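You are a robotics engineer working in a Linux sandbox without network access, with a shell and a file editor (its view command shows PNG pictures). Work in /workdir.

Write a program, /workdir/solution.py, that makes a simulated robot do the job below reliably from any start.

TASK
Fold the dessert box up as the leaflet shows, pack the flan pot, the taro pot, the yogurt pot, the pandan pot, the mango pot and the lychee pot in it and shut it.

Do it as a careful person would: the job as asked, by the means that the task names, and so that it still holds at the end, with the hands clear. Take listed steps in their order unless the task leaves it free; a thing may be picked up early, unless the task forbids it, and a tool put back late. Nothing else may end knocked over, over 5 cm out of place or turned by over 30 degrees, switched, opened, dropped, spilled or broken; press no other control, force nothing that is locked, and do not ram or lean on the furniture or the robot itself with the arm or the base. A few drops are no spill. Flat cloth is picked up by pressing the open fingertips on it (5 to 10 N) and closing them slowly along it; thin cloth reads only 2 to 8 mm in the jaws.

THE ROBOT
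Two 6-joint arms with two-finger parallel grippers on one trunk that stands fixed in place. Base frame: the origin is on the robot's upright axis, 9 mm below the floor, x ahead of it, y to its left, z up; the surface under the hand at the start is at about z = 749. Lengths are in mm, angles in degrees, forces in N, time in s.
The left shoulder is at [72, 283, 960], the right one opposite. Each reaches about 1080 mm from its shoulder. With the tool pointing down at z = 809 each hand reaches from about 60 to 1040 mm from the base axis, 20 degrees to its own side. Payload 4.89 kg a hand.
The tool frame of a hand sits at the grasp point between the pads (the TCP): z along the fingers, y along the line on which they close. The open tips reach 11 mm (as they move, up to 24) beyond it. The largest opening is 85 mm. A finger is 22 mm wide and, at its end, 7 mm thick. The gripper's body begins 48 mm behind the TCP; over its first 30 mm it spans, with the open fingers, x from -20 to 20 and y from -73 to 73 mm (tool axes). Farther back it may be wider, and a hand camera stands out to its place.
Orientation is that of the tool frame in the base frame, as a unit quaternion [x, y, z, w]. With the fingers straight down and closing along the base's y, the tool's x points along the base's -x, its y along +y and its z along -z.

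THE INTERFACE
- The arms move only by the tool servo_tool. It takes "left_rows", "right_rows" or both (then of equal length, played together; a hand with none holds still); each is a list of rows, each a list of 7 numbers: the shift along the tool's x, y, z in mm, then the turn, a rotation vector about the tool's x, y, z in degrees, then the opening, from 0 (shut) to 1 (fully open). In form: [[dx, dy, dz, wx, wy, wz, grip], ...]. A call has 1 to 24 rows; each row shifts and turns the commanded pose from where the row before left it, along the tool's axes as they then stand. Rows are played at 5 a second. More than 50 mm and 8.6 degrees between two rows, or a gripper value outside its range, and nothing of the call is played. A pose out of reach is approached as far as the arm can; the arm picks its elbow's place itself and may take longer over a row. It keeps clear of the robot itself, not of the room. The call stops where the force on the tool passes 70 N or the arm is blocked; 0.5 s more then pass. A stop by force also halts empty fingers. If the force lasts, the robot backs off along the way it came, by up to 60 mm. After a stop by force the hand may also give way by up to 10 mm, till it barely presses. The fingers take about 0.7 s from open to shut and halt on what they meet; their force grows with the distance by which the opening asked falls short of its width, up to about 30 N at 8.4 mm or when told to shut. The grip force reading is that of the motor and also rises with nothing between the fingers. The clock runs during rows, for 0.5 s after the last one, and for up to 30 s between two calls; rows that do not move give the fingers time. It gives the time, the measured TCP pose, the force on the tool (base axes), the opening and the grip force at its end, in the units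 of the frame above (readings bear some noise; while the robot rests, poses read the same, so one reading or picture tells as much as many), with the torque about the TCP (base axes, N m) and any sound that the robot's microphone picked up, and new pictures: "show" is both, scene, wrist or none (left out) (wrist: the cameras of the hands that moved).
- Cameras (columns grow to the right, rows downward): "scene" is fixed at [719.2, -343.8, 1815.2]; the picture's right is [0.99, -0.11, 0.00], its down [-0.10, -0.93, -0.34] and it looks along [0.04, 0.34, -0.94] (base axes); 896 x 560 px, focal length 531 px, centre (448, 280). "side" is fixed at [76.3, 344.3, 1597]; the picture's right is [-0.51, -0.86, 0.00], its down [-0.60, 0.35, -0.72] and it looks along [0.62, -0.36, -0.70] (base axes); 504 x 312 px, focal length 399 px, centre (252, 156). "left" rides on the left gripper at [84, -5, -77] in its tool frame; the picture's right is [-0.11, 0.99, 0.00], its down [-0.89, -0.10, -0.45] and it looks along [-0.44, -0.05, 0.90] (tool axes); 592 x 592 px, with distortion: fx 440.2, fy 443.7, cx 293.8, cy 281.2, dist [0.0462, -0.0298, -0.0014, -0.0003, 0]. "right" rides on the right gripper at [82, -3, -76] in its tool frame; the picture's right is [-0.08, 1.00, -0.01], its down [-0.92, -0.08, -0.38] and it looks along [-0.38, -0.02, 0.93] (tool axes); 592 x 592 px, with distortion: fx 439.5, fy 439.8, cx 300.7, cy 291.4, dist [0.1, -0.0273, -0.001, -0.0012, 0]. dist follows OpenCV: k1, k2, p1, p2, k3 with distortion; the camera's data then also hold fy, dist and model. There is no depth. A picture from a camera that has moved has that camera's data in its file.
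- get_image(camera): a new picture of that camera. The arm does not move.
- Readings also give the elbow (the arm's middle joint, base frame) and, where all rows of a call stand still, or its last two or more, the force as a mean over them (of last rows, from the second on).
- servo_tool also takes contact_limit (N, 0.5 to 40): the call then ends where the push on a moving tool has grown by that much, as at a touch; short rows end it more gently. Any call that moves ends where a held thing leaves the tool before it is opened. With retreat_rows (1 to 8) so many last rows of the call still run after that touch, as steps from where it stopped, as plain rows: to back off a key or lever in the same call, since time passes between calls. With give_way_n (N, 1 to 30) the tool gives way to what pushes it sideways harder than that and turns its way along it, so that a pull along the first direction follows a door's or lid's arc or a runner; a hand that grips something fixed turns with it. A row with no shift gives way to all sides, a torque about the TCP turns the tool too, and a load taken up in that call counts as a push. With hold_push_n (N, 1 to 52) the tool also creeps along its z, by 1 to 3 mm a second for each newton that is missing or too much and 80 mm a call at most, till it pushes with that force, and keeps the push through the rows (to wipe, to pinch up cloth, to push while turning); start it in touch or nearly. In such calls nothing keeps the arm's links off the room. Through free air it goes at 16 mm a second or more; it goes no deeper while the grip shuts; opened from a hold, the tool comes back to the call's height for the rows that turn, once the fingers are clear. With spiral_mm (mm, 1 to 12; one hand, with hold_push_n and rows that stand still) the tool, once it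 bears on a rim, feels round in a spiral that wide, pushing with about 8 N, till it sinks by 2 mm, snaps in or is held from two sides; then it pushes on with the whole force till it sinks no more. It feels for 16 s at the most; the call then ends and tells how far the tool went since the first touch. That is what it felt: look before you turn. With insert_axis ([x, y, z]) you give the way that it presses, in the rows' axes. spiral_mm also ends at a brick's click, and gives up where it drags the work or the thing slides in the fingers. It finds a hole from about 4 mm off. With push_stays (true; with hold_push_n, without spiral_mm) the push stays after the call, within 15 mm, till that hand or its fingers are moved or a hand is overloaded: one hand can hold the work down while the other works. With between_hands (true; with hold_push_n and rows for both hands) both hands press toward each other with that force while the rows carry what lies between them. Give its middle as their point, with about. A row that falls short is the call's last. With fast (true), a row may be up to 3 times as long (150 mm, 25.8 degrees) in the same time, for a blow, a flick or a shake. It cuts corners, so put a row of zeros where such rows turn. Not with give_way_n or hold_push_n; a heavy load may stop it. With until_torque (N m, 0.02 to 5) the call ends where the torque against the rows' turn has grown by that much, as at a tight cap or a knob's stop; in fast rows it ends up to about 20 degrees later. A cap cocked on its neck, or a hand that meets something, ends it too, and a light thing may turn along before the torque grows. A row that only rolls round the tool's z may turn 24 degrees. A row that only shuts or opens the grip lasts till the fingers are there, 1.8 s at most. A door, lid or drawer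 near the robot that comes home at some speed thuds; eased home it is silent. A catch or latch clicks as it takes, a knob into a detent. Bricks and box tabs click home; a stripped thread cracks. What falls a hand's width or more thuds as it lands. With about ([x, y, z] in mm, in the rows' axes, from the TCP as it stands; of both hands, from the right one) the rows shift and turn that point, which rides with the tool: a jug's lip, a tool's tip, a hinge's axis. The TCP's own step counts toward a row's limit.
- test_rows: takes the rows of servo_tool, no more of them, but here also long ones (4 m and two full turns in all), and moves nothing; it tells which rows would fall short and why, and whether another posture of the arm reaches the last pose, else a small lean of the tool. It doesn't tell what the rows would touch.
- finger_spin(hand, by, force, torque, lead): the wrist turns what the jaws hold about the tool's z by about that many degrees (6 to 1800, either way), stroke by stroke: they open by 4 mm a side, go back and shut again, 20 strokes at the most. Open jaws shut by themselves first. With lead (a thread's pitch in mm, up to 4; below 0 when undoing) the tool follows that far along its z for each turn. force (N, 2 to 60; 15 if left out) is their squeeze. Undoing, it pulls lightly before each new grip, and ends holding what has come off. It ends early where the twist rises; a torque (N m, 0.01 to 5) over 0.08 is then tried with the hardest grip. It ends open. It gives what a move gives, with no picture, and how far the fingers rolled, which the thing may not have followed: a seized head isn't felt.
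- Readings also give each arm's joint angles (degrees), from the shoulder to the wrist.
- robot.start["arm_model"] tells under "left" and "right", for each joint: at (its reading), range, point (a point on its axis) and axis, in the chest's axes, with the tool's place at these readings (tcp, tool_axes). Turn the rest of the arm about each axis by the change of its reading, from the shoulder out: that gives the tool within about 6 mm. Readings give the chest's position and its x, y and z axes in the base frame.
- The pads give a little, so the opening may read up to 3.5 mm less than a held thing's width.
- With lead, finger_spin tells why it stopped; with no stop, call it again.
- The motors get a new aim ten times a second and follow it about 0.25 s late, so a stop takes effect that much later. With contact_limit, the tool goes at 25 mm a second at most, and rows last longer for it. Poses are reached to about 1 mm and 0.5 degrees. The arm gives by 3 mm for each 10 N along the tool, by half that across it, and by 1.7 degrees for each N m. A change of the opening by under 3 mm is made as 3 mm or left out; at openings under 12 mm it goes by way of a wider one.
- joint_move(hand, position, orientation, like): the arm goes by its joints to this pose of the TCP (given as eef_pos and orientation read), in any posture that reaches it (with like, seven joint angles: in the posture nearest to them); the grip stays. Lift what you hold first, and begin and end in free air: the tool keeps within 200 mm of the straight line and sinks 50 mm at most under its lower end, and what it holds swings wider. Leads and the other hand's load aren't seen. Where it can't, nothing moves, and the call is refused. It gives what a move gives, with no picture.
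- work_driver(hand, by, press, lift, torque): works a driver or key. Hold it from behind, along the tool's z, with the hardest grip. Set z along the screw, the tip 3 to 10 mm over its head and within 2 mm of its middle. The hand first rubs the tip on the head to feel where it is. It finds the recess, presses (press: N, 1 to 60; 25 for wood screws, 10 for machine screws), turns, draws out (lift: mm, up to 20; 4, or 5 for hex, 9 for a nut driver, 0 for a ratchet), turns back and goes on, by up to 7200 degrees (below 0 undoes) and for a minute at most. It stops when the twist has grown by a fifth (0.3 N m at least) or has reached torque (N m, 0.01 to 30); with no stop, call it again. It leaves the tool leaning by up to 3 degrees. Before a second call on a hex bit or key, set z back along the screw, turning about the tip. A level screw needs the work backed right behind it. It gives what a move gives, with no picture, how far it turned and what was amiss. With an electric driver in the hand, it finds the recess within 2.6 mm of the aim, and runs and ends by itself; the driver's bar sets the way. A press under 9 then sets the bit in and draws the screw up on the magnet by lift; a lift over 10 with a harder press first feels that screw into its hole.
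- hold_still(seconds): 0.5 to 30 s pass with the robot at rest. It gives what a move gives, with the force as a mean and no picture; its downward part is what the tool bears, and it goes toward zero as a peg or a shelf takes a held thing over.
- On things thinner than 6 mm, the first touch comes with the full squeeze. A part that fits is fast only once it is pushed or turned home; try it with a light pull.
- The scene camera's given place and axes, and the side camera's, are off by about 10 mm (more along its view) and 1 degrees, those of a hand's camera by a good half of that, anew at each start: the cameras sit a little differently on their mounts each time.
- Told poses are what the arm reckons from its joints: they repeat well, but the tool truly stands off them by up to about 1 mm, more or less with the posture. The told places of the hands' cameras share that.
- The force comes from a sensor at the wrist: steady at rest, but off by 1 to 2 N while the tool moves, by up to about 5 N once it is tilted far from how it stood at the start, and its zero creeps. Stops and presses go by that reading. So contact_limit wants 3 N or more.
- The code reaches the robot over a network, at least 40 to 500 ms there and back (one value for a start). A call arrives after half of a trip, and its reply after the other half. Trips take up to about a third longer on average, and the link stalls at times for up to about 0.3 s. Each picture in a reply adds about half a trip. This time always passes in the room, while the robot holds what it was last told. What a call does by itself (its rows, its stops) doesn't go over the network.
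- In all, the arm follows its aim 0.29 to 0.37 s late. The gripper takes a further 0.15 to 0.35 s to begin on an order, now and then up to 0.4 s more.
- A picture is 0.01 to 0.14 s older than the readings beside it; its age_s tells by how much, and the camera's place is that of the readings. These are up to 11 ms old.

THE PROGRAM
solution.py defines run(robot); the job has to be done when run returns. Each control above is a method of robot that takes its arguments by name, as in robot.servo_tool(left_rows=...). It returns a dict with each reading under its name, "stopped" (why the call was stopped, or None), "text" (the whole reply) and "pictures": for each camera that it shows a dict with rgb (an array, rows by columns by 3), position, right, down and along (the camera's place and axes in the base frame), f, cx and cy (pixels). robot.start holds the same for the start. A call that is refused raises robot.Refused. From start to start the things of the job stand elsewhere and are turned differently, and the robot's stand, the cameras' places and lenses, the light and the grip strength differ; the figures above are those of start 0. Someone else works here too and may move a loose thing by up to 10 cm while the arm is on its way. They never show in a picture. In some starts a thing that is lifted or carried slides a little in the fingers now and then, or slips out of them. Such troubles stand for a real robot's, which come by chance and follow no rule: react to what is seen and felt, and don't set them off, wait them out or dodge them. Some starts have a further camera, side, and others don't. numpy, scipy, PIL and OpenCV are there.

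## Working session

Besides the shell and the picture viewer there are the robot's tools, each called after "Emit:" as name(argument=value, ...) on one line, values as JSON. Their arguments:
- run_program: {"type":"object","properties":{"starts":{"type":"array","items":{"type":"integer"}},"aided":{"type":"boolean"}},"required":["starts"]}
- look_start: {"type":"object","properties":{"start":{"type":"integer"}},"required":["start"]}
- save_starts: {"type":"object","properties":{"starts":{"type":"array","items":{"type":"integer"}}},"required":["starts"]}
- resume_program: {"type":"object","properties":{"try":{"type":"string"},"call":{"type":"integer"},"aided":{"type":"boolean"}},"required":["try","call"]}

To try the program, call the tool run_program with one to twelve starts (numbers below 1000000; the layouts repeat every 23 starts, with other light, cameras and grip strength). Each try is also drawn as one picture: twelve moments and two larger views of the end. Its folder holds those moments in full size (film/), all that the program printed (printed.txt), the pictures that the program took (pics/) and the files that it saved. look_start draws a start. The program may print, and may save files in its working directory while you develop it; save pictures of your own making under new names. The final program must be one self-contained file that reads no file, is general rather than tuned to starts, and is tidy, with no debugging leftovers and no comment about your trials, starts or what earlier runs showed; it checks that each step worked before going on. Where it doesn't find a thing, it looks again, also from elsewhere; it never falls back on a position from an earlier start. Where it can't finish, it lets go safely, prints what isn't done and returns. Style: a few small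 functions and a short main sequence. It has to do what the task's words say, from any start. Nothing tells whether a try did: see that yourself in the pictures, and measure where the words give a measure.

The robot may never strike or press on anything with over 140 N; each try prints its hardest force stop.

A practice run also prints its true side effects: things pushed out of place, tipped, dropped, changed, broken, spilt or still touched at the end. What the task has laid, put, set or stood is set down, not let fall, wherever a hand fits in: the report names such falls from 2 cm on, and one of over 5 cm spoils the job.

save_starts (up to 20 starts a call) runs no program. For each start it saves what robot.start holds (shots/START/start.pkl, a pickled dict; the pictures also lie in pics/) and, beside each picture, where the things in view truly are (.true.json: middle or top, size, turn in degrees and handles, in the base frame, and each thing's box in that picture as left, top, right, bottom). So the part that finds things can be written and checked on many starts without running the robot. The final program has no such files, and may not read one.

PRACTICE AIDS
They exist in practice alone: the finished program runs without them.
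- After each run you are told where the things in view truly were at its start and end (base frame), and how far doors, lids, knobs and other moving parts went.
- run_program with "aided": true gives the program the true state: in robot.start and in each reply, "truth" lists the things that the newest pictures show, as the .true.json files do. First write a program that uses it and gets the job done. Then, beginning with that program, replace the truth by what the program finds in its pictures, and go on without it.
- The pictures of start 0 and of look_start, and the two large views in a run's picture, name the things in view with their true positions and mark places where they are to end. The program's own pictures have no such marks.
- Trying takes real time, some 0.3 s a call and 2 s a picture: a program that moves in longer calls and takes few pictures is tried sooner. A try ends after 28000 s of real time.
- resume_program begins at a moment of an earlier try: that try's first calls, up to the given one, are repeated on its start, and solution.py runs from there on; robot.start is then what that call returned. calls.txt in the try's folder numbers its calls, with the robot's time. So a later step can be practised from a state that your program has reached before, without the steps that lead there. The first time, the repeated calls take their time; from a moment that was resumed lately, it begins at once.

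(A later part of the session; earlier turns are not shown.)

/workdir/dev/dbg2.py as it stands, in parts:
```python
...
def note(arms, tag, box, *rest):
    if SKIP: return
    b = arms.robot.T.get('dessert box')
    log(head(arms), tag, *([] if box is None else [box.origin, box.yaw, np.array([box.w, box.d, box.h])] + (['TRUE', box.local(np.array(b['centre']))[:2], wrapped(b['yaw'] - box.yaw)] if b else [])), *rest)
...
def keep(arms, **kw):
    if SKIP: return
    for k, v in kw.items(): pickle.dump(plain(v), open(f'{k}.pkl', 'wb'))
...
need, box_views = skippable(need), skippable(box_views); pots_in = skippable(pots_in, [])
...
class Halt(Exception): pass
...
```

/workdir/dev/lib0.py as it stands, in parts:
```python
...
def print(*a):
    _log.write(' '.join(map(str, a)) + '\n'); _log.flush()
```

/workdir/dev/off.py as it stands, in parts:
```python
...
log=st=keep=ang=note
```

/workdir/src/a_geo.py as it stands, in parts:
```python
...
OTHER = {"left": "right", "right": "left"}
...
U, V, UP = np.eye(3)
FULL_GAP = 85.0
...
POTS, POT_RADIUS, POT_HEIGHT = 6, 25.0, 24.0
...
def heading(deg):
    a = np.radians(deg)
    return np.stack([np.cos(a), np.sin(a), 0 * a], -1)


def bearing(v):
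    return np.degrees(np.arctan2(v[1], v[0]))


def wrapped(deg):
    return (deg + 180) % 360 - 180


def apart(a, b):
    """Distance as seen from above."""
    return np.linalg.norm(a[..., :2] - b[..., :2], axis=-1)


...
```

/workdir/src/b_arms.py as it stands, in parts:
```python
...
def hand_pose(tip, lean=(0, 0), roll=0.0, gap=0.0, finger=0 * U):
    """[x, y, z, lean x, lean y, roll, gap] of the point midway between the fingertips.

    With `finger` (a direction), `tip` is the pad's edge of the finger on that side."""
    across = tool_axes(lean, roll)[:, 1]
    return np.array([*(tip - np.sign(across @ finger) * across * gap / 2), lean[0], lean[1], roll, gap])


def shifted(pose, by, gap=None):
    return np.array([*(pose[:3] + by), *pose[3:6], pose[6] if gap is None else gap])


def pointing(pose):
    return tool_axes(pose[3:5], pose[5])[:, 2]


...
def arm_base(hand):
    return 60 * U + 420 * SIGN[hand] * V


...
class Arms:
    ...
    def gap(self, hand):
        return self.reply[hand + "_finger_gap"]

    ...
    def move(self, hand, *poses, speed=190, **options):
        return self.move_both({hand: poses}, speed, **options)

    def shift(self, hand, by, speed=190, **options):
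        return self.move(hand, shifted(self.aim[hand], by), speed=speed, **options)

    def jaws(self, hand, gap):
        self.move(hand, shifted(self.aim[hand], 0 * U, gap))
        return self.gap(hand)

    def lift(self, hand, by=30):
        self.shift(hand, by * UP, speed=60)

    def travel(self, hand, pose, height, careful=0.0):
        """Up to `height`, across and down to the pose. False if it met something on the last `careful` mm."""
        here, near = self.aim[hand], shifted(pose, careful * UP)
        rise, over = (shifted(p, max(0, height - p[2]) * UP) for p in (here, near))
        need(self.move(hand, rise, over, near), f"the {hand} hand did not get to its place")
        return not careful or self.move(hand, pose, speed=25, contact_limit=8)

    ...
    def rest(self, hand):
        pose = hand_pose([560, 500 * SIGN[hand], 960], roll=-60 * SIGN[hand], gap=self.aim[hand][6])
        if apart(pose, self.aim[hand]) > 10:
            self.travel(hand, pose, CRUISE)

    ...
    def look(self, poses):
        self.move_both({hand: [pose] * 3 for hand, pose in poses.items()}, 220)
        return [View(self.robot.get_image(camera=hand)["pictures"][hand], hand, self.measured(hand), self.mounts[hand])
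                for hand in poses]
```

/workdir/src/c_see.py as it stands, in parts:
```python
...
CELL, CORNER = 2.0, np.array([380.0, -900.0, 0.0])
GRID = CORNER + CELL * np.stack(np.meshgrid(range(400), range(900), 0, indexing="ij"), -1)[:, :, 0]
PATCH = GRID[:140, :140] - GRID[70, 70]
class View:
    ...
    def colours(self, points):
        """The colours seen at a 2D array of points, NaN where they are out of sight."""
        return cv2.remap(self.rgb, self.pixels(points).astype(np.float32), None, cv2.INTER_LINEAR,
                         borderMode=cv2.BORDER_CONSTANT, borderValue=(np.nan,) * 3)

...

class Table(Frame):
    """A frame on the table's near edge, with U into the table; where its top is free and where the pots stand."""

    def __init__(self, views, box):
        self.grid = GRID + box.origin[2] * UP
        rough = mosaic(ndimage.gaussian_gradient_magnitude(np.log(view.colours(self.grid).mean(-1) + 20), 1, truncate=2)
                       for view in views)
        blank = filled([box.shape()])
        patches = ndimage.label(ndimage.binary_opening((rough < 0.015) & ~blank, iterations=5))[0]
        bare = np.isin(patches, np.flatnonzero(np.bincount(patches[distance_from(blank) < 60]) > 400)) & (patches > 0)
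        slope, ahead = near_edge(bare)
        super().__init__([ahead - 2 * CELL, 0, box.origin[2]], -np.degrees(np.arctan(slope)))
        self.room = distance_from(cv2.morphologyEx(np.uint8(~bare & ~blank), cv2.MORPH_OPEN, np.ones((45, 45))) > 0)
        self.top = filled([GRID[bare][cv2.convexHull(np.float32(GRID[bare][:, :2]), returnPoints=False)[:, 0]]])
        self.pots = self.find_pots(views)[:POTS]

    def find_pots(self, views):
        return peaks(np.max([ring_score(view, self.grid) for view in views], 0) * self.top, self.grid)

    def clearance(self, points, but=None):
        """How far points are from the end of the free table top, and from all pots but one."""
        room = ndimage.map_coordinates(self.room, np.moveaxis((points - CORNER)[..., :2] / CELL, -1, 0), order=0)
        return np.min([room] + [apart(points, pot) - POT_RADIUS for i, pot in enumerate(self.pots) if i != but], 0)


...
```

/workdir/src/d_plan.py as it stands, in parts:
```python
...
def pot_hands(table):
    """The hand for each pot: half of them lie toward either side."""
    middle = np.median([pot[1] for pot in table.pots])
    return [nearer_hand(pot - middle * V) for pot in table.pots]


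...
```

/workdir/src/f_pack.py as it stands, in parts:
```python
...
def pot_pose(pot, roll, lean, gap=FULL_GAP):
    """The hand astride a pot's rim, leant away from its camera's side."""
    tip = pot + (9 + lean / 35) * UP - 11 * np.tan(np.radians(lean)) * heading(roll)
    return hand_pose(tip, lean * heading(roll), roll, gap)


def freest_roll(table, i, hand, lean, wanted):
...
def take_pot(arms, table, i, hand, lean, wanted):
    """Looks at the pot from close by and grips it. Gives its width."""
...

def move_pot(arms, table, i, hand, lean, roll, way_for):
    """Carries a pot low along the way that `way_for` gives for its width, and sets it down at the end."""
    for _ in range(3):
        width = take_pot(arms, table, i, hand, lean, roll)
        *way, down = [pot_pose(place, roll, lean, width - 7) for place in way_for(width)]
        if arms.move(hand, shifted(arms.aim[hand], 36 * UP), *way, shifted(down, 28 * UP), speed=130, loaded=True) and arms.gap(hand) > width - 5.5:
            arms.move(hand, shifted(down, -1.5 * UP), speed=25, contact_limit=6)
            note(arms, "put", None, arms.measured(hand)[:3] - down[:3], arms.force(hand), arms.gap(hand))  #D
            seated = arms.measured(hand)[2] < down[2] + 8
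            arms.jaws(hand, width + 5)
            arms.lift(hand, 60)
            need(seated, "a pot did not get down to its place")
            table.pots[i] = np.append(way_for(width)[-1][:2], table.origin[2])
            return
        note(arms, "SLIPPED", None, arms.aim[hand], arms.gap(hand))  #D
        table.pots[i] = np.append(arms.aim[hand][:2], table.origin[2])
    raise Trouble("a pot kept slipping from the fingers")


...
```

```bash
cd /workdir && cat dev/build.py dev/dbg2.py dev/sum.py dev/tail.sh dev/last.sh dev/off.py dev/mont.py; ls runs | tail -30
```

```text
import sys,glob,re
# build.py final | build.py dbg [main-override.py]
mode=sys.argv[1]; parts=sorted(glob.glob('/workdir/src/*.py'))
s=''.join(open(p).read() for p in parts)
if mode=='final': s=''.join(l for l in s.splitlines(True) if not l.rstrip().endswith('#D'))
else: s+=open('/workdir/dev/dbg2.py').read()+''.join(open(f).read() if f.endswith('.py') else f+'\n' for f in sys.argv[2:])
open('/workdir/solution.py','w').write(s); compile(s,'solution.py','exec'); print(len(s.splitlines()),'lines')


import pickle
np.set_printoptions(precision=1, suppress=True, linewidth=200)
_log = open('log.txt', 'w')
def log(*a):
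    _log.write(' '.join(f'{x:.2f}' if isinstance(x, (float, np.floating)) else str(x) for x in a) + '\n'); _log.flush()
class Spy:
    def __init__(s, robot):
        s.r = robot; s.start = robot.start; s.Refused = robot.Refused; s.T = {}; s.n = 0; s.fresh = set(); s.kept = {}; s.see(robot.start)
    def see(s, r):
        tr = r.get('truth') or []
        if isinstance(tr, dict): tr = tr['things']
        for t in tr: s.T[t['name'].replace('dessert box ', '')] = t
        s.fresh = {t['name'].replace('dessert box ', '') for t in tr}
    def __getattr__(s, name):
        def call(**kw):
            r = getattr(s.r, name)(**kw); s.n += 1; s.see(r)
            if name != 'get_image':
                for l in r['text'].split('\n'):
                    if l and not l.startswith(('t:', 'left_', 'right_', 'chest', 'left joints', 'right joints', 'hardest', 'stops so')) and 'by as much as was asked' not in l: log(f'   >>#{s.n}', l[:200])
            return r
        return call
def head(arms): return f"#{arms.robot.n} t{arms.reply['t']:.0f}"
def ang(arms, tag, *cams):
    s = arms.robot
    if not s.T or SKIP: return
    fresh = set()
    for c in cams or ('scene',):
        s.get_image(camera=c); fresh |= s.fresh
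    b = s.T['dessert box']
    log(head(arms), 'ANG', tag, *[f"{''.join(w[0] for w in n.split())}={t['now']:.0f}" for n, t in sorted(s.T.items()) if 'now' in t and n in fresh and abs(t['now']) > .5], '|', np.array([*b['centre'], b['yaw'], b['tilt']]))
def note(arms, tag, box, *rest):
    if SKIP: return
    b = arms.robot.T.get('dessert box')
    log(head(arms), tag, *([] if box is None else [box.origin, box.yaw, np.array([box.w, box.d, box.h])] + (['TRUE', box.local(np.array(b['centre']))[:2], wrapped(b['yaw'] - box.yaw)] if b else [])), *rest)
def st(arms, box, tag, *hands):
    if mark(arms, tag.split()[0]): return
    log(head(arms), tag, *[f"{h[0]} {box.local(arms.measured(h)[:3])} e{(arms.measured(h) - arms.aim[h])[:3] @ box.axes} F{arms.force(h) @ box.axes} g{arms.gap(h)}" for h in hands or HANDS])
def plain(x):
    if isinstance(x, View): return ('View', x.picture, x.hand, x.pose, x.mount)
    if isinstance(x, Frame): return (type(x).__name__, {k: v for k, v in x.__dict__.items() if k != 'grid'})
    return [plain(y) for y in x] if isinstance(x, list) else x
def keep(arms, **kw):
    if SKIP: return
    for k, v in kw.items(): pickle.dump(plain(v), open(f'{k}.pkl', 'wb'))
def pot_errors(arms, table):
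    tp = np.array([t['centre'] for k, t in arms.robot.T.items() if k.endswith('pot')])
    return np.array([apart(tp, p).min() for p in table.pots]) if len(tp) else np.array(table.pots)[:, :2].ravel()

# ---- resume support: RESUME = (folder, call); the call has to be that of an st(...) line, or of a measure/locate/move_pot return
import copy
RESUME = None; SKIP = []; SNAP = {'marks': [], 'returns': {}}; COUNT = {}; STATE = {}
def unplain(x):
    if isinstance(x, list): return [unplain(y) for y in x]
    if isinstance(x, tuple) and x and isinstance(x[0], str):
        o = object.__new__(globals()[x[0]]); o.__dict__.update(copy.deepcopy(x[1]))
        if x[0] == 'Table': o.grid = GRID + o.origin[2] * UP
        return o
    return x
def mark(arms, key):
    COUNT[key] = COUNT.get(key, 0) + 1
    if SKIP:
        if key == 'press': arms.clicks = 2
        if SKIP[0][:2] == (key, COUNT[key]):
            _, _, n, aim, mounts, pots, T = SKIP.pop()
            arms.aim, arms.mounts, STATE['table'].pots[:] = aim, mounts, pots
            arms.robot.n = n; arms.robot.T = {**T, **arms.robot.T} if 'truth' in arms.robot.start else {}
            log('RESUMED at', key, COUNT[key], n)
        return True
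    SNAP['marks'].append(copy.deepcopy((key, COUNT[key], arms.robot.n, arms.aim, arms.mounts, STATE['table'].pots, arms.robot.T)))
    pickle.dump(SNAP['marks'], open('marks.pkl', 'wb'))
def recorded(f):
    name = f.__name__
    def g(arms, *a, **k):
        rets = SNAP['returns'].setdefault(name, [])
        if SKIP: r = unplain(rets[COUNT.get(name, 0)])
        else:
            r = f(arms, *a, **k); del rets[COUNT.get(name, 0):]
            rets.append(copy.deepcopy(plain(list(r) if isinstance(r, tuple) else r)))
        pickle.dump(SNAP['returns'], open('returns.pkl', 'wb'))
        if name == 'measure': STATE['table'] = r[1]
        mark(arms, name)
        return r
    return g
measure, locate, move_pot = map(recorded, (measure, locate, move_pot))
def skippable(f, value=None):
    return lambda *a, **k: value if SKIP else f(*a, **k)
need, box_views = skippable(need), skippable(box_views); pots_in = skippable(pots_in, [])
Arms.move_both, Arms.wait = skippable(Arms.move_both, True), skippable(Arms.wait)
_run = run
def run(robot):
    if RESUME:
        folder = '/workdir/runs/' + RESUME[0]
        marks = pickle.load(open(folder + '/marks.pkl', 'rb'))
        k = max(i for i, m in enumerate(marks) if m[2] == RESUME[1])
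        SNAP.update(marks=marks[:k + 1], returns=pickle.load(open(folder + '/returns.pkl', 'rb'))); SKIP.append(copy.deepcopy(marks[k]))
    try: _run(robot)
    except Halt: log('HALT')
class Halt(Exception): pass
def halt(*a, **k): raise Halt()
import sys,glob,re,os
# sum.py [run] : compact summary of a run's logs
n=sys.argv[1] if len(sys.argv)>1 else sorted(os.listdir('/workdir/runs'))[-1][:3]
for d in sorted(glob.glob(f'/workdir/runs/{n}_*'),key=lambda d:int(d.split('start')[1])):
    L=open(d+'/log.txt').read().split('\n'); P=open(d+'/printed.txt').read().strip().split('\n')
    def g(pat): return ' '.join(m.group(1) for l in L for m in [re.search(pat,l)] if m)
    print('==',d[-12:].split('/')[-1],'| loc',g(r' locate .* (\d\.\d\d) \['),'| sweep',g(r' sweep (\d+)'),'| sq',g(r'squeeze \S+ . .*? g(\S+)'),'|',g(r'ANG in (.*?) \|').replace('=',''),'|',g(r'ANG let go (.*?) \|').replace('=',''))
    for l in L:
        if re.search(r'SLIP|missed|RETRY|LYING|STRAY',l) or ('>>' in l and not re.search('left the tool|click|contact|touch',l)): print('  ',l[:170])
    if any('Not done' in p or 'Error' in p for p in P):
        for l in L[-7:]: print('     ',l[:210])
        print('\n'.join(P[-3:]))
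#!/bin/bash
# tail.sh PATTERN : log of the latest run from the first line matching PATTERN (or last 12 lines)
cd /workdir; n=${2:-$(ls runs | tail -1 | cut -c1-3)}; date +%T
for d in runs/${n}_*; do echo "== $d"; if grep -q -E "$1" $d/log.txt; then sed -n -E "/$1/,\$p" $d/log.txt; else tail -12 $d/log.txt; fi | sed 's/; the commanded pose is now the measured one//' | cut -c1-260; tail -4 $d/printed.txt; done
#!/bin/bash
cd /workdir; n=$(ls runs | tail -1 | cut -c1-3); date +%T
for d in runs/${n}_*; do echo "== $d"; cat $d/log.txt; tail -5 $d/printed.txt; done
import sys,glob,pickle,time
sys.path.insert(0,'/workdir/dev')
exec(open('/workdir/src/a_geo.py').read())
import os
if os.path.exists('/workdir/src/b_arms.py'): exec(open('/workdir/src/b_arms.py').read())
else:
    import core
    tcp_of=core.tcp_of; hand_pose=core.hand_pose
exec(open('/workdir/src/c_see.py').read())
np.set_printoptions(precision=2,suppress=True,linewidth=220)
def data(n,run='031'):
    return pickle.load(open(f'/workdir/runs/{run}_start{n}/data.pkl','rb'))
def old_views(n,d):
    s=pickle.load(open(f'/workdir/shots/{n}/start.pkl','rb'))
    mounts={h:np.zeros(6) for h in HANDS}; out=[]
    for t,h,p in d['shots']:
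        if h=='scene': continue
        A=lambda q: np.column_stack([q[k] for k in ('right','down','along')])
        q=s['pictures'][h]; R0=Rotation.from_quat(s[h+'_orientation']).as_matrix()
        R=A(p)@A(q).T@R0; tcp=p['position']+A(p)@A(q).T@(np.array(s[h+'_eef_pos'])-q['position'])
        v=View(p,h,hand_pose(tcp+11*R[:,2],roll=bearing(-R[:,0]),gap=85),mounts[h]); v.tag=t; out.append(v)
    return out,mounts
def true_size(T):
    P=lambda n: np.array(T[n]['pivot'])
    a=P('lid flap')-P('inner wall'); W,D=T['dessert box']['size'][:2]
    c=np.mean([P('left side'),P('right side'),P('back wall'),P('front wall'),T['dessert box']['centre']],0)
    return c,bearing(a)-90,W/2,D/2,(np.linalg.norm(a)-2*D+10-6.3)/2
for f in sorted(glob.glob('/workdir/src/[d-z]_*.py')): exec(open(f).read())
def unplain(x):
    if isinstance(x,list): return [unplain(y) for y in x]
    if isinstance(x,tuple) and x[0]=='View': return View(*x[1:])
    if isinstance(x,tuple):
        o=object.__new__(globals()[x[0]]); o.__dict__.update(x[1]); o.grid=GRID+o.origin[2]*UP; return o
    return x
def kept(run,name): return unplain(pickle.load(open(f'/workdir/runs/{run}/{name}.pkl','rb')))
def note(*a): pass
log=st=keep=ang=note
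import sys, cv2, numpy as np, os
# mont.py out cols width files...
out, cols, w = sys.argv[1], int(sys.argv[2]), int(sys.argv[3])
ims=[]
for f in sys.argv[4:]:
    crop=None
    if ':' in f: f,c=f.split(':'); crop=list(map(int,c.split(',')))
    im=cv2.imread(f)
    if crop: im=im[crop[1]:crop[3],crop[0]:crop[2]]
    s=w/im.shape[1]
    im=cv2.resize(im,None,fx=s,fy=s,interpolation=cv2.INTER_AREA if s<1 else cv2.INTER_CUBIC)
    im=cv2.resize(im,(w,im.shape[0]))
    cv2.putText(im,os.path.basename(f)[:-4],(3,14),0,0.5,(0,0,255),1)
    ims.append(im)
rows=[]
for i in range(0,len(ims),cols):
    r=ims[i:i+cols]; h=max(x.shape[0] for x in r)
    r=[np.pad(x,((0,h-x.shape[0]),(0,0),(0,0))) for x in r]+[np.zeros((h,w,3),np.uint8)]*(cols-len(r))
    rows.append(np.hstack(r))
cv2.imwrite(out,np.vstack(rows))
031_start3
031_start9
032_start0
033_start0
034_start0
034_start5
035_start0
035_start3
035_start5
035_start9
036_start0
037_start3
038_start0
039_start0
040_start1
040_start13
040_start15
040_start2
040_start4
040_start6
040_start7
040_start8
041_start1
041_start13
041_start15
041_start19
041_start2
041_start4
041_start7
041_start8
```

```bash
cd /workdir && cat runs/041_start19/log.txt | cut -c1-300; cat runs/041_start19/printed.txt | tail -20; ls runs/041_start19 runs/041_start19/film; tail -12 runs/041_start19/calls.txt | cut -c1-250
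```

```text
#15 t18 coarse [780.1 345.3 743.5] 140.39 [94.6 82.8 57.2] TRUE [ 4.7 -8.7] 0.61 0.93
#33 t68 fine [783.5 355.7 742. ] 140.50 [94.5 79.6 56.8] TRUE [0.7 1.5] 0.50 0.94 1.00 {'left': array([ 2.1, -6.1,  8.1,  0.3,  0.1, -0.3]), 'right': array([-10.3,   4.2, -13.7,  -0.4,  -0.5,   0. ])}
#33 t68 table [593.4   0.  742. ] -7.36 [1.  0.  0.  1.  2.2 2.2]
plan (np.float64(56.89983757172251), 120) [(2, 'left', array([796., 596.])), (3, 'right', array([ 764., -236.])), (4, 'right', array([ 636., -236.])), (5, 'right', array([ 852., -204.]))]
#40 t90 took 2 l [1047.3  450.3] 2.38 roll 200 w 48.35 46.00 12.70
#42 t96 put [-0.4  1.  -2.6] [-0.8 -1.2 -2.4] 46.00
#48 t110 pot missed 3 [ 686. -138.  742.] 85.20
#54 t121 took 3 r [ 685.8 -137.7] 1.30 roll 80 w 49.10 46.40 13.60
#56 t126 put [ 0.3  0.3 -0.4] [ 0.6 -0.3  2. ] 46.40
#64 t141 took 4 r [669.9 -37.3] 1.18 roll 45 w 49.32 48.00 20.50
#66 t146 put [ 0.5 -0.1 -1. ] [0.7 0.  1.4] 48.00
#74 t163 took 5 r [888.9 -46.1] 1.10 roll 145 w 48.11 45.60 14.90
#76 t168 put [ 1.   0.5 -1.3] [1.  0.2 4.4] 45.60
#87 t193 locate [743.  176.6 742. ] 137.94 [94.5 79.6 56.8] TRUE [0.3 1.1] 0.06 0.95 [  5.8 -29.1   0. ]
#96 t214 locate [729.5 149.  742. ] 137.82 [94.5 79.6 56.8] TRUE [1.1 1. ] 0.18 0.84 [-1.4  0.8  0. ]
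#100 t227 hold l [-25.9 -51.4   5. ] e[-0.9 -1.4 15.5] F[ 4.   6.7 36.5] g42.0
   >>#101 right hand out of reach, approached as far as the arm can: row 18 (row 18: the arm would meet the other arm; short by 17.0 mm and 1.0 degrees)
   >>#103 stopped in row 4 (left hand): the held thing left the tool; the commanded pose is now the measured one
Not done: fold the box, pack the pots, shut the lid (the right hand did not get to its place).
runs/041_start19:
box.pkl
calls.txt
close.pkl
film
film.png
log.txt
marks.pkl
pics
printed.txt
returns.pkl
solution.py
table.pkl
views.pkl

runs/041_start19/film:
00_0s.png
01_18s.png
02_40s.png
03_58s.png
04_76s.png
05_94s.png
06_109s.png
07_128s.png
08_155s.png
09_187s.png
10_222s.png
11_254s.png
98 222.4 s servo_tool
99 224.9 s servo_tool
100 227.1 s servo_tool
101 233.2 s servo_tool
102 234.9 s servo_tool
103 236.6 s servo_tool
104 239.2 s servo_tool
105 240.6 s servo_tool
106 245.0 s servo_tool
107 246.8 s servo_tool
108 248.8 s servo_tool
109 253.4 s servo_tool
```

View /workdir/runs/041_start19/film.png

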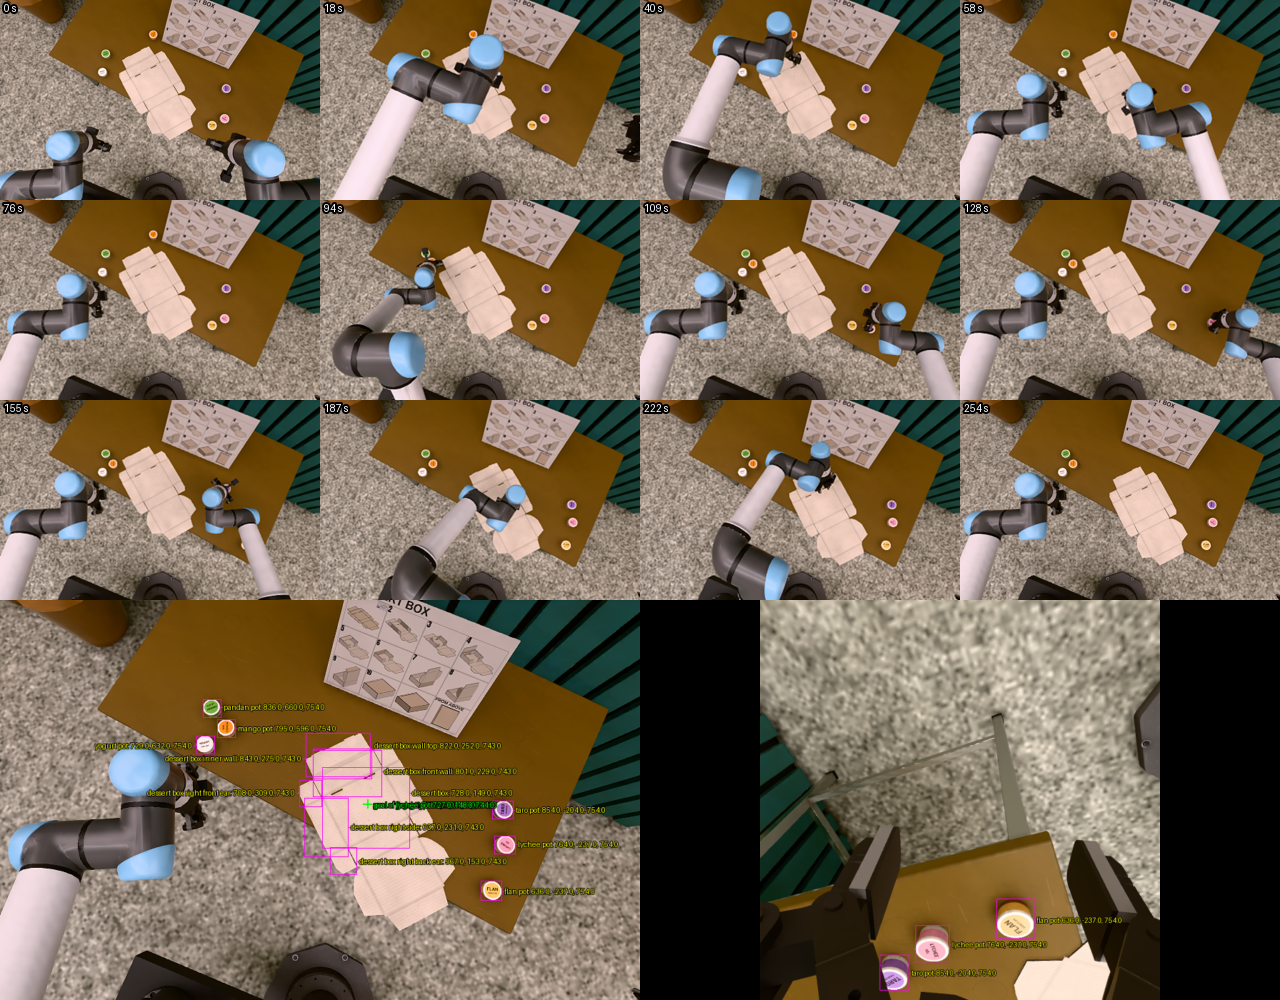

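```bash
cd /workdir && grep -n -B6 -A14 SLIPPED runs/037_start3/log.txt | cut -c1-260; grep -n -B6 -A10 SLIPPED runs/041_start7/log.txt | cut -c1-260; ls runs/037_start3/pics | tail -30; cat runs/041_start7/printed.txt | tail
```

```text
35-#320 t840 took 4 l [816.2 230.7] 0.80 roll 350 w 50.15 47.60 19.70
36-#322 t847 put [-0.3 -0.2  0. ] [-0.4 -0.2  1.4] 47.60
37-#331 t868 took 5 r [ 634.8 -539.9] 1.23 roll 20 w 50.11 47.10 16.50
38-#333 t876 put [-0.7 -1.1  0.3] [0.  1.4 0.3] 47.10
39-#341 t894 took 1 r [ 869.  -596.2] 1.52 roll 60 w 49.25 47.10 25.20
40-   >>#342 stopped in row 20 (right hand): the held thing left the tool; the commanded pose is now the measured one
41:#342 t898 SLIPPED [ 672.3 -202.5  805.4   20.4   14.2   35.2   42.2] 42.10
42-#361 t923 pot missed 1 [ 672.  -290.   731.2] 85.10
43-#380 t951 pot missed 1 [ 672.  -290.   731.2] 85.10
44-#399 t978 pot missed 1 [ 672.  -290.   731.2] 85.10
45-#418 t1005 pot missed 1 [ 672.  -290.   731.2] 85.10
46-#437 t1032 pot missed 1 [ 672.  -290.   731.2] 85.10
94-#324 t742 took 4 r [ 883.9 -410.7] 1.74 roll 330 w 45.41 42.80 21.30
95-#326 t750 put [-0.8  1.1  1.1] [-0.2  0.  -0.1] 42.80
96-#334 t763 took 2 r [ 697.2 -360.9] 1.40 roll 45 w 45.05 45.20 41.70
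97-#336 t770 put [-0.3 -0.6  0.8] [ 0.2  1.2 -0.7] 45.20
98-#344 t784 took 0 r [ 876.5 -325.4] 1.45 roll 135 w 45.08 43.20 23.90
99-   >>#345 stopped in row 6 (right hand): the held thing left the tool; the commanded pose is now the measured one
100:#345 t786 SLIPPED [ 814.5 -298.   779.6  -18.    17.5  135.2   38.1] 38.00
101-#348 t789 pot missed 0 [ 884.5 -336.   733.6] 85.20
102-#354 t798 took 0 r [ 887.5 -338.9] 1.24 roll 135 w 45.10 43.20 24.50
103-#356 t805 put [ 0.3  0.2 -0. ] [-0.1  0.7  0.5] 43.20
104-#365 t824 took 3 l [667.  291.9] 1.46 roll 225 w 45.26 43.60 24.40
105-#367 t830 put [ 0.3 -0.3  0.2] [-0.5 -0.1  3.7] 43.60
106-#375 t843 took 1 l [884.7 371.8] 1.36 roll 285 w 44.33 42.40 22.40
107-#377 t851 put [-0.3 -0.3 -0.4] [-1.7 -0.8  1.6] 42.00
108-flan[-53.6  43.8  14.4]/0 taro[ 0.3 -9.2 14.4]/0 yogu[52.4 41.7 14.4]/0 pand[ 0.4 38.8 14.4]/0 mang[ 54.3 -10.3  14.4]/0 lych[-53.7  -7.2  14.4]/0
109-#386 t860 locate [660.8 -32.2 733.6] 90.10 [106.   80.3  50.8] TRUE [ 1.2 -0.2] -0.10 0.76 [ 0.1 -0.   0. ]
110-#393 t882 110 l [  0.7  19.  144.8] e[ 0.7 -0.   1.4] F[-0.5  0.   1.7] g0.0 r [-76.1 -77.5  39.6] e[-0.1 -0.7  0.8] F[ 1.8 -0.6  1.7] g9.6
471_left.json
471_left.png
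472_right.json
472_right.png
474_left.json
474_left.png
475_right.json
475_right.png
478_right.json
478_right.png
481_left.json
481_left.png
482_right.json
482_right.png
485_left.json
485_left.png
486_right.json
486_right.png
488_left.json
488_left.png
489_right.json
489_right.png
491_left.json
491_left.png
492_right.json
492_right.png
494_left.json
494_left.png
495_right.json
495_right.png
```

```bash
cd /workdir && ls runs/037_start3/pics | grep png | awk -F_ '$1>=395 && $1<=422' | tr '\n' ' '; python3 dev/mont.py tmp/m.png 3 420 runs/037_start3/pics/400_right.png runs/037_start3/pics/420_right.png $(ls runs/037_start3/pics/4[01]*_right.png | sed -n 2,6p | tail -4)
```

```text
400_right.png 403_left.png 404_right.png 406_left.png 407_right.png 409_left.png 410_right.png 413_left.png 414_right.png 416_left.png 417_right.png 420_right.png 
```

View /workdir/tmp/m.png

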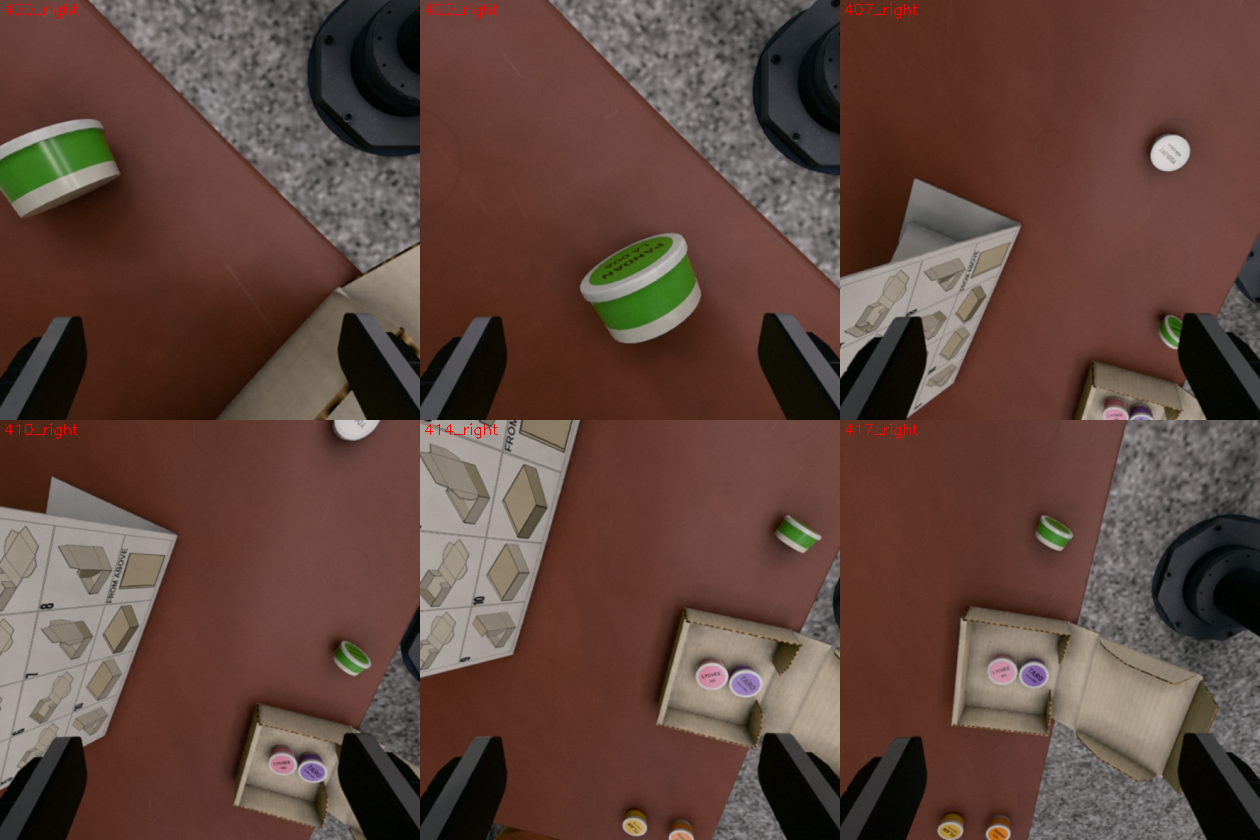

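```bash
cd /workdir && cat runs/037_start3/pics/420_right.json; cat > tmp/b1.py <<'E'
exec(open('/workdir/dev/off.py').read())
import json
def load(f):
    p=json.load(open(f+'.json')); p['rgb']=cv2.imread(f+'.png')[...,::-1].copy()
    for k in ('position','right','down','along'): p[k]=np.array(p[k])
    v=object.__new__(View); v.picture=p; v.mount=np.zeros(6); v.rgb=p['rgb'].astype(np.float32)+4; return v
out=[]
for n in ('400','420','417','414'):
    v=load(f'/workdir/runs/037_start3/pics/{n}_right')
    grid=np.array([672,-290,731.])+PATCH
    c=v.colours(grid+24*UP)
    shade=np.nan_to_num(np.log(c+20),nan=9)
    th=ndimage.white_tophat(shade,(31,31,1)).max(-1)
    m=ndimage.binary_opening(ndimage.binary_closing(th>0.3,iterations=4),iterations=4)
    out.append(np.vstack([np.nan_to_num(c)[...,::-1],np.dstack([th*255]*3),np.dstack([m*255,m*255,(th>.3)*255])]))
cv2.imwrite('tmp/m.png',cv2.resize(np.hstack(out).clip(0,255).astype(np.uint8),None,fx=2,fy=2,interpolation=0))
E
python3 tmp/b1.py
```

```text
{"position": [655.0, -306.7, 903.2], "right": [-0.5646, 0.8252, 0.0131], "down": [0.8241, 0.5646, -0.0454], "along": [-0.0449, -0.0148, -0.9989], "f": 442.2, "cx": 291.1, "cy": 285.8, "fy": 443.1, "dist": [0.097, -0.0259, 0.002, 0.0012, 0], "model": "radial", "age_s": 0.043}
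```

View /workdir/tmp/m.png

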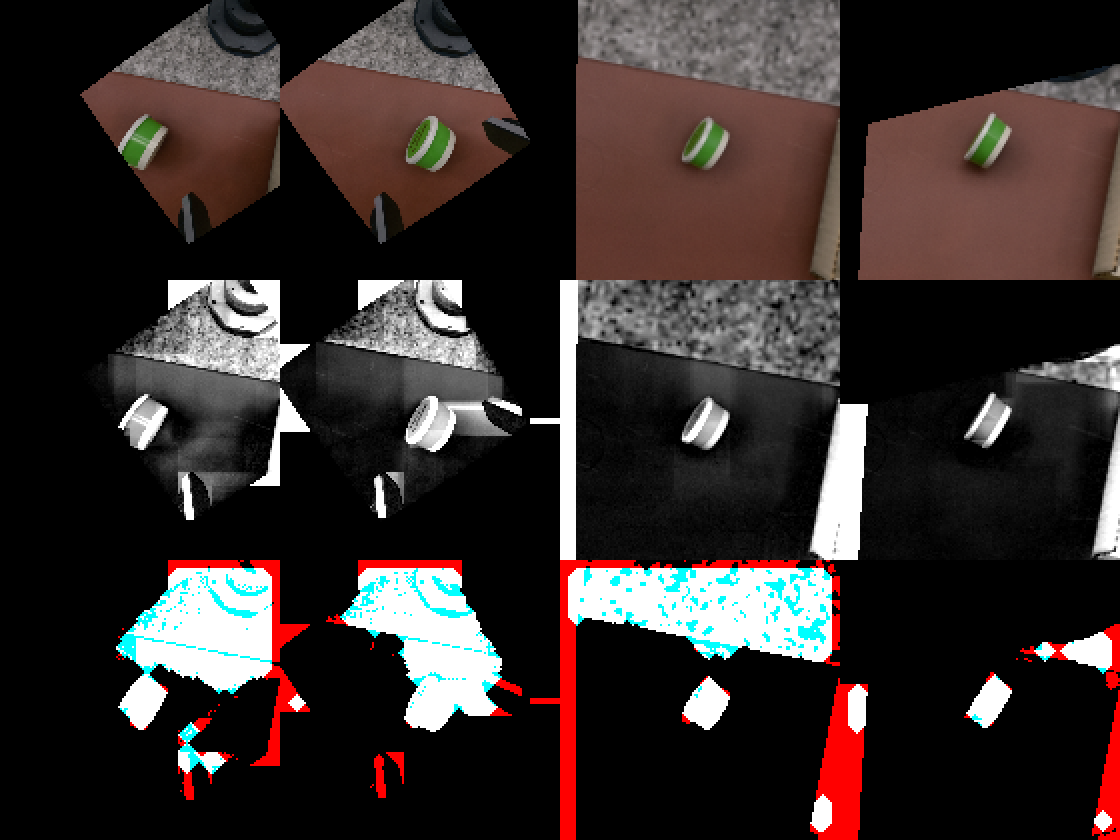

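```bash
cd /workdir && for d in runs/03[3-9]_* runs/04*; do echo -n "$d: "; grep -E " locate " $d/log.txt | sed -E 's/.*TRUE .* [01]\.[0-9]{2} //' | python3 -c "
import sys,re,math
print(*[round(math.hypot(*map(float,re.findall(r'-?[\d.]+(?:e[-+]\d+)?',l)[:2]))) for l in sys.stdin],end=' | ')"; grep -E "missed|SLIP" $d/log.txt | cut -d' ' -f1,3-5 | tr '\n' ';' ; echo -n " parks: "; grep ^plan $d/log.txt | grep -o "array" | wc -l; done; cat runs/041_start7/printed.txt | head
```

```text
runs/033_start0:  | #72 pot missed 4;#91 pot missed 4;#110 pot missed 4;#129 pot missed 4;#148 pot missed 4; parks: 3
runs/034_start0: 14 3 1 2 |  parks: 3
runs/034_start5: 5 1 5 |  parks: 2
runs/035_start0: 5 1 2 3 1 0 9 90 | #321 pot missed 4; parks: 3
runs/035_start3: 29 1 1 1 3 | #51 SLIPPED [902.5 252.3;#54 pot missed 3; parks: 4
runs/035_start5: 4 1 2 4 2 2 3 |  parks: 2
runs/035_start9: 3 1 2 2 2 |  parks: 3
runs/036_start0:  |  parks: 3
runs/037_start3: 2 2 | #342 SLIPPED [ 672.3;#361 pot missed 1;#380 pot missed 1;#399 pot missed 1;#418 pot missed 1;#437 pot missed 1; parks: 4
runs/038_start0: 380 4 |  parks: 3
runs/039_start0: 380 2 |  parks: 3
runs/040_start1: 2 0 2 3 |  parks: 2
runs/040_start13: 17 3 2 2 2 |  parks: 3
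runs/040_start15: 11 4 1 2 2 2 3 |  parks: 1
runs/040_start2: 14 0 1 2 1 | #53 pot missed 0; parks: 4
runs/040_start4: 14 3 1 2 3 | #57 pot missed 2; parks: 3
runs/040_start6: 22 1 2 2 2 2 0 6 |  parks: 2
runs/040_start7: 4 2 2 2 2 1 1 |  parks: 4
runs/040_start8: 1 1 1 2 2 3 |  parks: 2
runs/041_start1: 2 1 2 1 1 1 0 2 |  parks: 2
runs/041_start13: 18 2 1 2 2 0 1 0 1 |  parks: 3
runs/041_start15: 13 3 1 3 1 1 1 0 2 |  parks: 1
runs/041_start19: 30 2 | #48 pot missed 3; parks: 4
runs/041_start2: 8 3 1 2 1 1 1 0 0 | #339 pot missed 1; parks: 4
runs/041_start4: 14 3 1 1 2 1 1 0 1 |  parks: 3
runs/041_start7: 9 4 2 3 2 1 2 0 4 | #345 SLIPPED [ 814.5;#348 pot missed 0; parks: 4
runs/041_start8: 1 2 3 2 2 3 0 3 |  parks: 2
```

```bash
cd /workdir && cp -r src tmp/src_041 && python3 - <<'E'
import re
def sub(f,a,b):
    s=open(f).read(); assert s.count(a)==1,(f,a,s.count(a)); open(f,'w').write(s.replace(a,b))
sub('src/b_arms.py','''        need(self.move(hand, rise, over, near), f"the {hand} hand did not get to its place")
''','''        there = self.move(hand, rise, over, near) or not self.reply["stopped"] and self.move(hand, near)
        need(there, f"the {hand} hand did not get to its place")
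''')
sub('src/c_see.py','''class Table(Frame):''','''def light_blob(view, grid, free):
    """The points of the largest patch that is lighter than the free table top around it."""
    shade = np.log(view.colours(grid + POT_HEIGHT * UP) + 20)
    free, blur = free[..., None] & np.isfinite(shade), partial(ndimage.gaussian_filter, sigma=(20, 20, 0))
    light = (free & (shade - blur(np.where(free, shade, 0)) / blur(free + 1e-9) > 0.25)).any(-1)
    disc = apart(GRID[:9, :9], GRID[4, 4]) < 4.5 * CELL
    solid = ndimage.binary_fill_holes(ndimage.binary_closing(light, disc))
    patches = ndimage.label(solid & ndimage.binary_dilation(ndimage.binary_opening(solid, disc), disc))[0]
    return grid[patches == 1 + np.bincount(patches.ravel(), minlength=2)[1:].argmax()]


def lid_side(blob):
    """For the top view of a pot on its side, the direction of its wider end. None if it looks round."""
    offsets = blob - blob.mean(0)
    _, (length, breadth, _), (across, along, _) = np.linalg.svd(offsets, full_matrices=False)
    log("blob", len(blob), breadth / length, np.mean((offsets @ along) * (offsets @ across) ** 2), bearing(along))  #D
    return along * np.sign((offsets @ along) @ (offsets @ across) ** 2) if breadth < 0.8 * length else None


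class Table(Frame):''')
sub('src/f_pack.py','''def move_pot(''','''def stand_up(arms, table, i, hand, width, spot):
    """Looks for a pot that has slipped. One that lies on its side is taken to `spot` and tipped back on its base."""
    for height in (150, 20, 20):
        above, around = pot_pose(table.pots[i], freest_roll(table, i, hand, 25, arms.aim[hand][5]), 25), table.pots[i] + PATCH
        arms.travel(hand, shifted(above, height * UP - 95 * pointing(above)), table.origin[2] + 115)
        view, = arms.look({hand: arms.aim[hand]})
        blob = light_blob(view, around, table.clearance(around, i) > 4)
        keep(arms, **{f"blob{arms.robot.n}": [view, around, table.clearance(around, i) > 4]})  #D
        if not len(blob):
            return
        table.pots[i] = blob.mean(0)
    lid = lid_side(blob)
    if lid is not None:
        astride = min((hand_pose(table.pots[i] + 22 * UP, roll=bearing(lid) + spin, gap=48) for spin in (-90, 90)), key=partial(strain, hand))
        need(arms.travel(hand, astride, table.origin[2] + 115, 45), "a fallen pot could not be gripped")
        arms.jaws(hand, width / 2 - 6)
        note(arms, "LYING", None, table.pots[i], bearing(lid), arms.gap(hand), arms.reply[hand + "_finger_force"])  #D
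        arms.travel(hand, shifted(arms.aim[hand], spot + 15 * lid - table.pots[i]), table.origin[2] + 58, 15)
        arms.move(hand, shifted(arms.aim[hand], 14 * UP, FULL_GAP), speed=12)
        arms.shift(hand, 8 * UP - 55 * lid, speed=25)
        table.pots[i] = spot - 20 * lid


def move_pot(''')
sub('src/f_pack.py','''        table.pots[i] = np.append(arms.aim[hand][:2], table.origin[2])
''','''        stood, table.pots[i] = table.pots[i], np.append(arms.aim[hand][:2], table.origin[2])
        stand_up(arms, table, i, hand, width, stood)
''')
E
cat > dev/t_tip.py <<'E'
def pot_truth(arms, at):
    arms.robot.get_image(camera='scene')
    n, t = min(((n, t) for n, t in arms.robot.T.items() if n.endswith('pot')), key=lambda x: apart(np.array(x[1]['centre']), at))
    return n, t['centre'], t['tilt']
def park(arms, table, moves):
    rng = np.random.default_rng(1)
    for i, hand in sorted(enumerate(pot_hands(table)), key=lambda x: x[1]):
        if apart(table.pots[i], arm_base(hand)) > 780: continue
        arms.rest(OTHER[hand])
        width = take_pot(arms, table, i, hand, 38, rng.uniform(-180, 180))
        roll, spot = arms.aim[hand][5], table.pots[i]
        end = hand_pose(spot + 22 * UP, -40 * heading(roll), roll, width - 7)
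        arms.move(hand, shifted(arms.aim[hand], 40 * UP), shifted(end, 25 * UP), speed=100)
        arms.move(hand, shifted(end, -15 * UP), speed=20, contact_limit=5)
        arms.jaws(hand, width + 14); arms.lift(hand, 80)
        arms.robot.get_image(camera=hand)
        note(arms, 'TIPPED', None, pot_truth(arms, spot), 'lid should be', wrapped(roll + 180))
        table.pots[i] = spot + 70 * heading(rng.uniform(0, 360))
        stand_up(arms, table, i, hand, width, spot)
        arms.lift(hand, 60); arms.robot.get_image(camera=hand)
        note(arms, 'AFTER', None, pot_truth(arms, spot), table.pots[i])
    raise Halt()
E
python3 dev/build.py dbg dev/t_tip.py
```

```text
1205 lines
```

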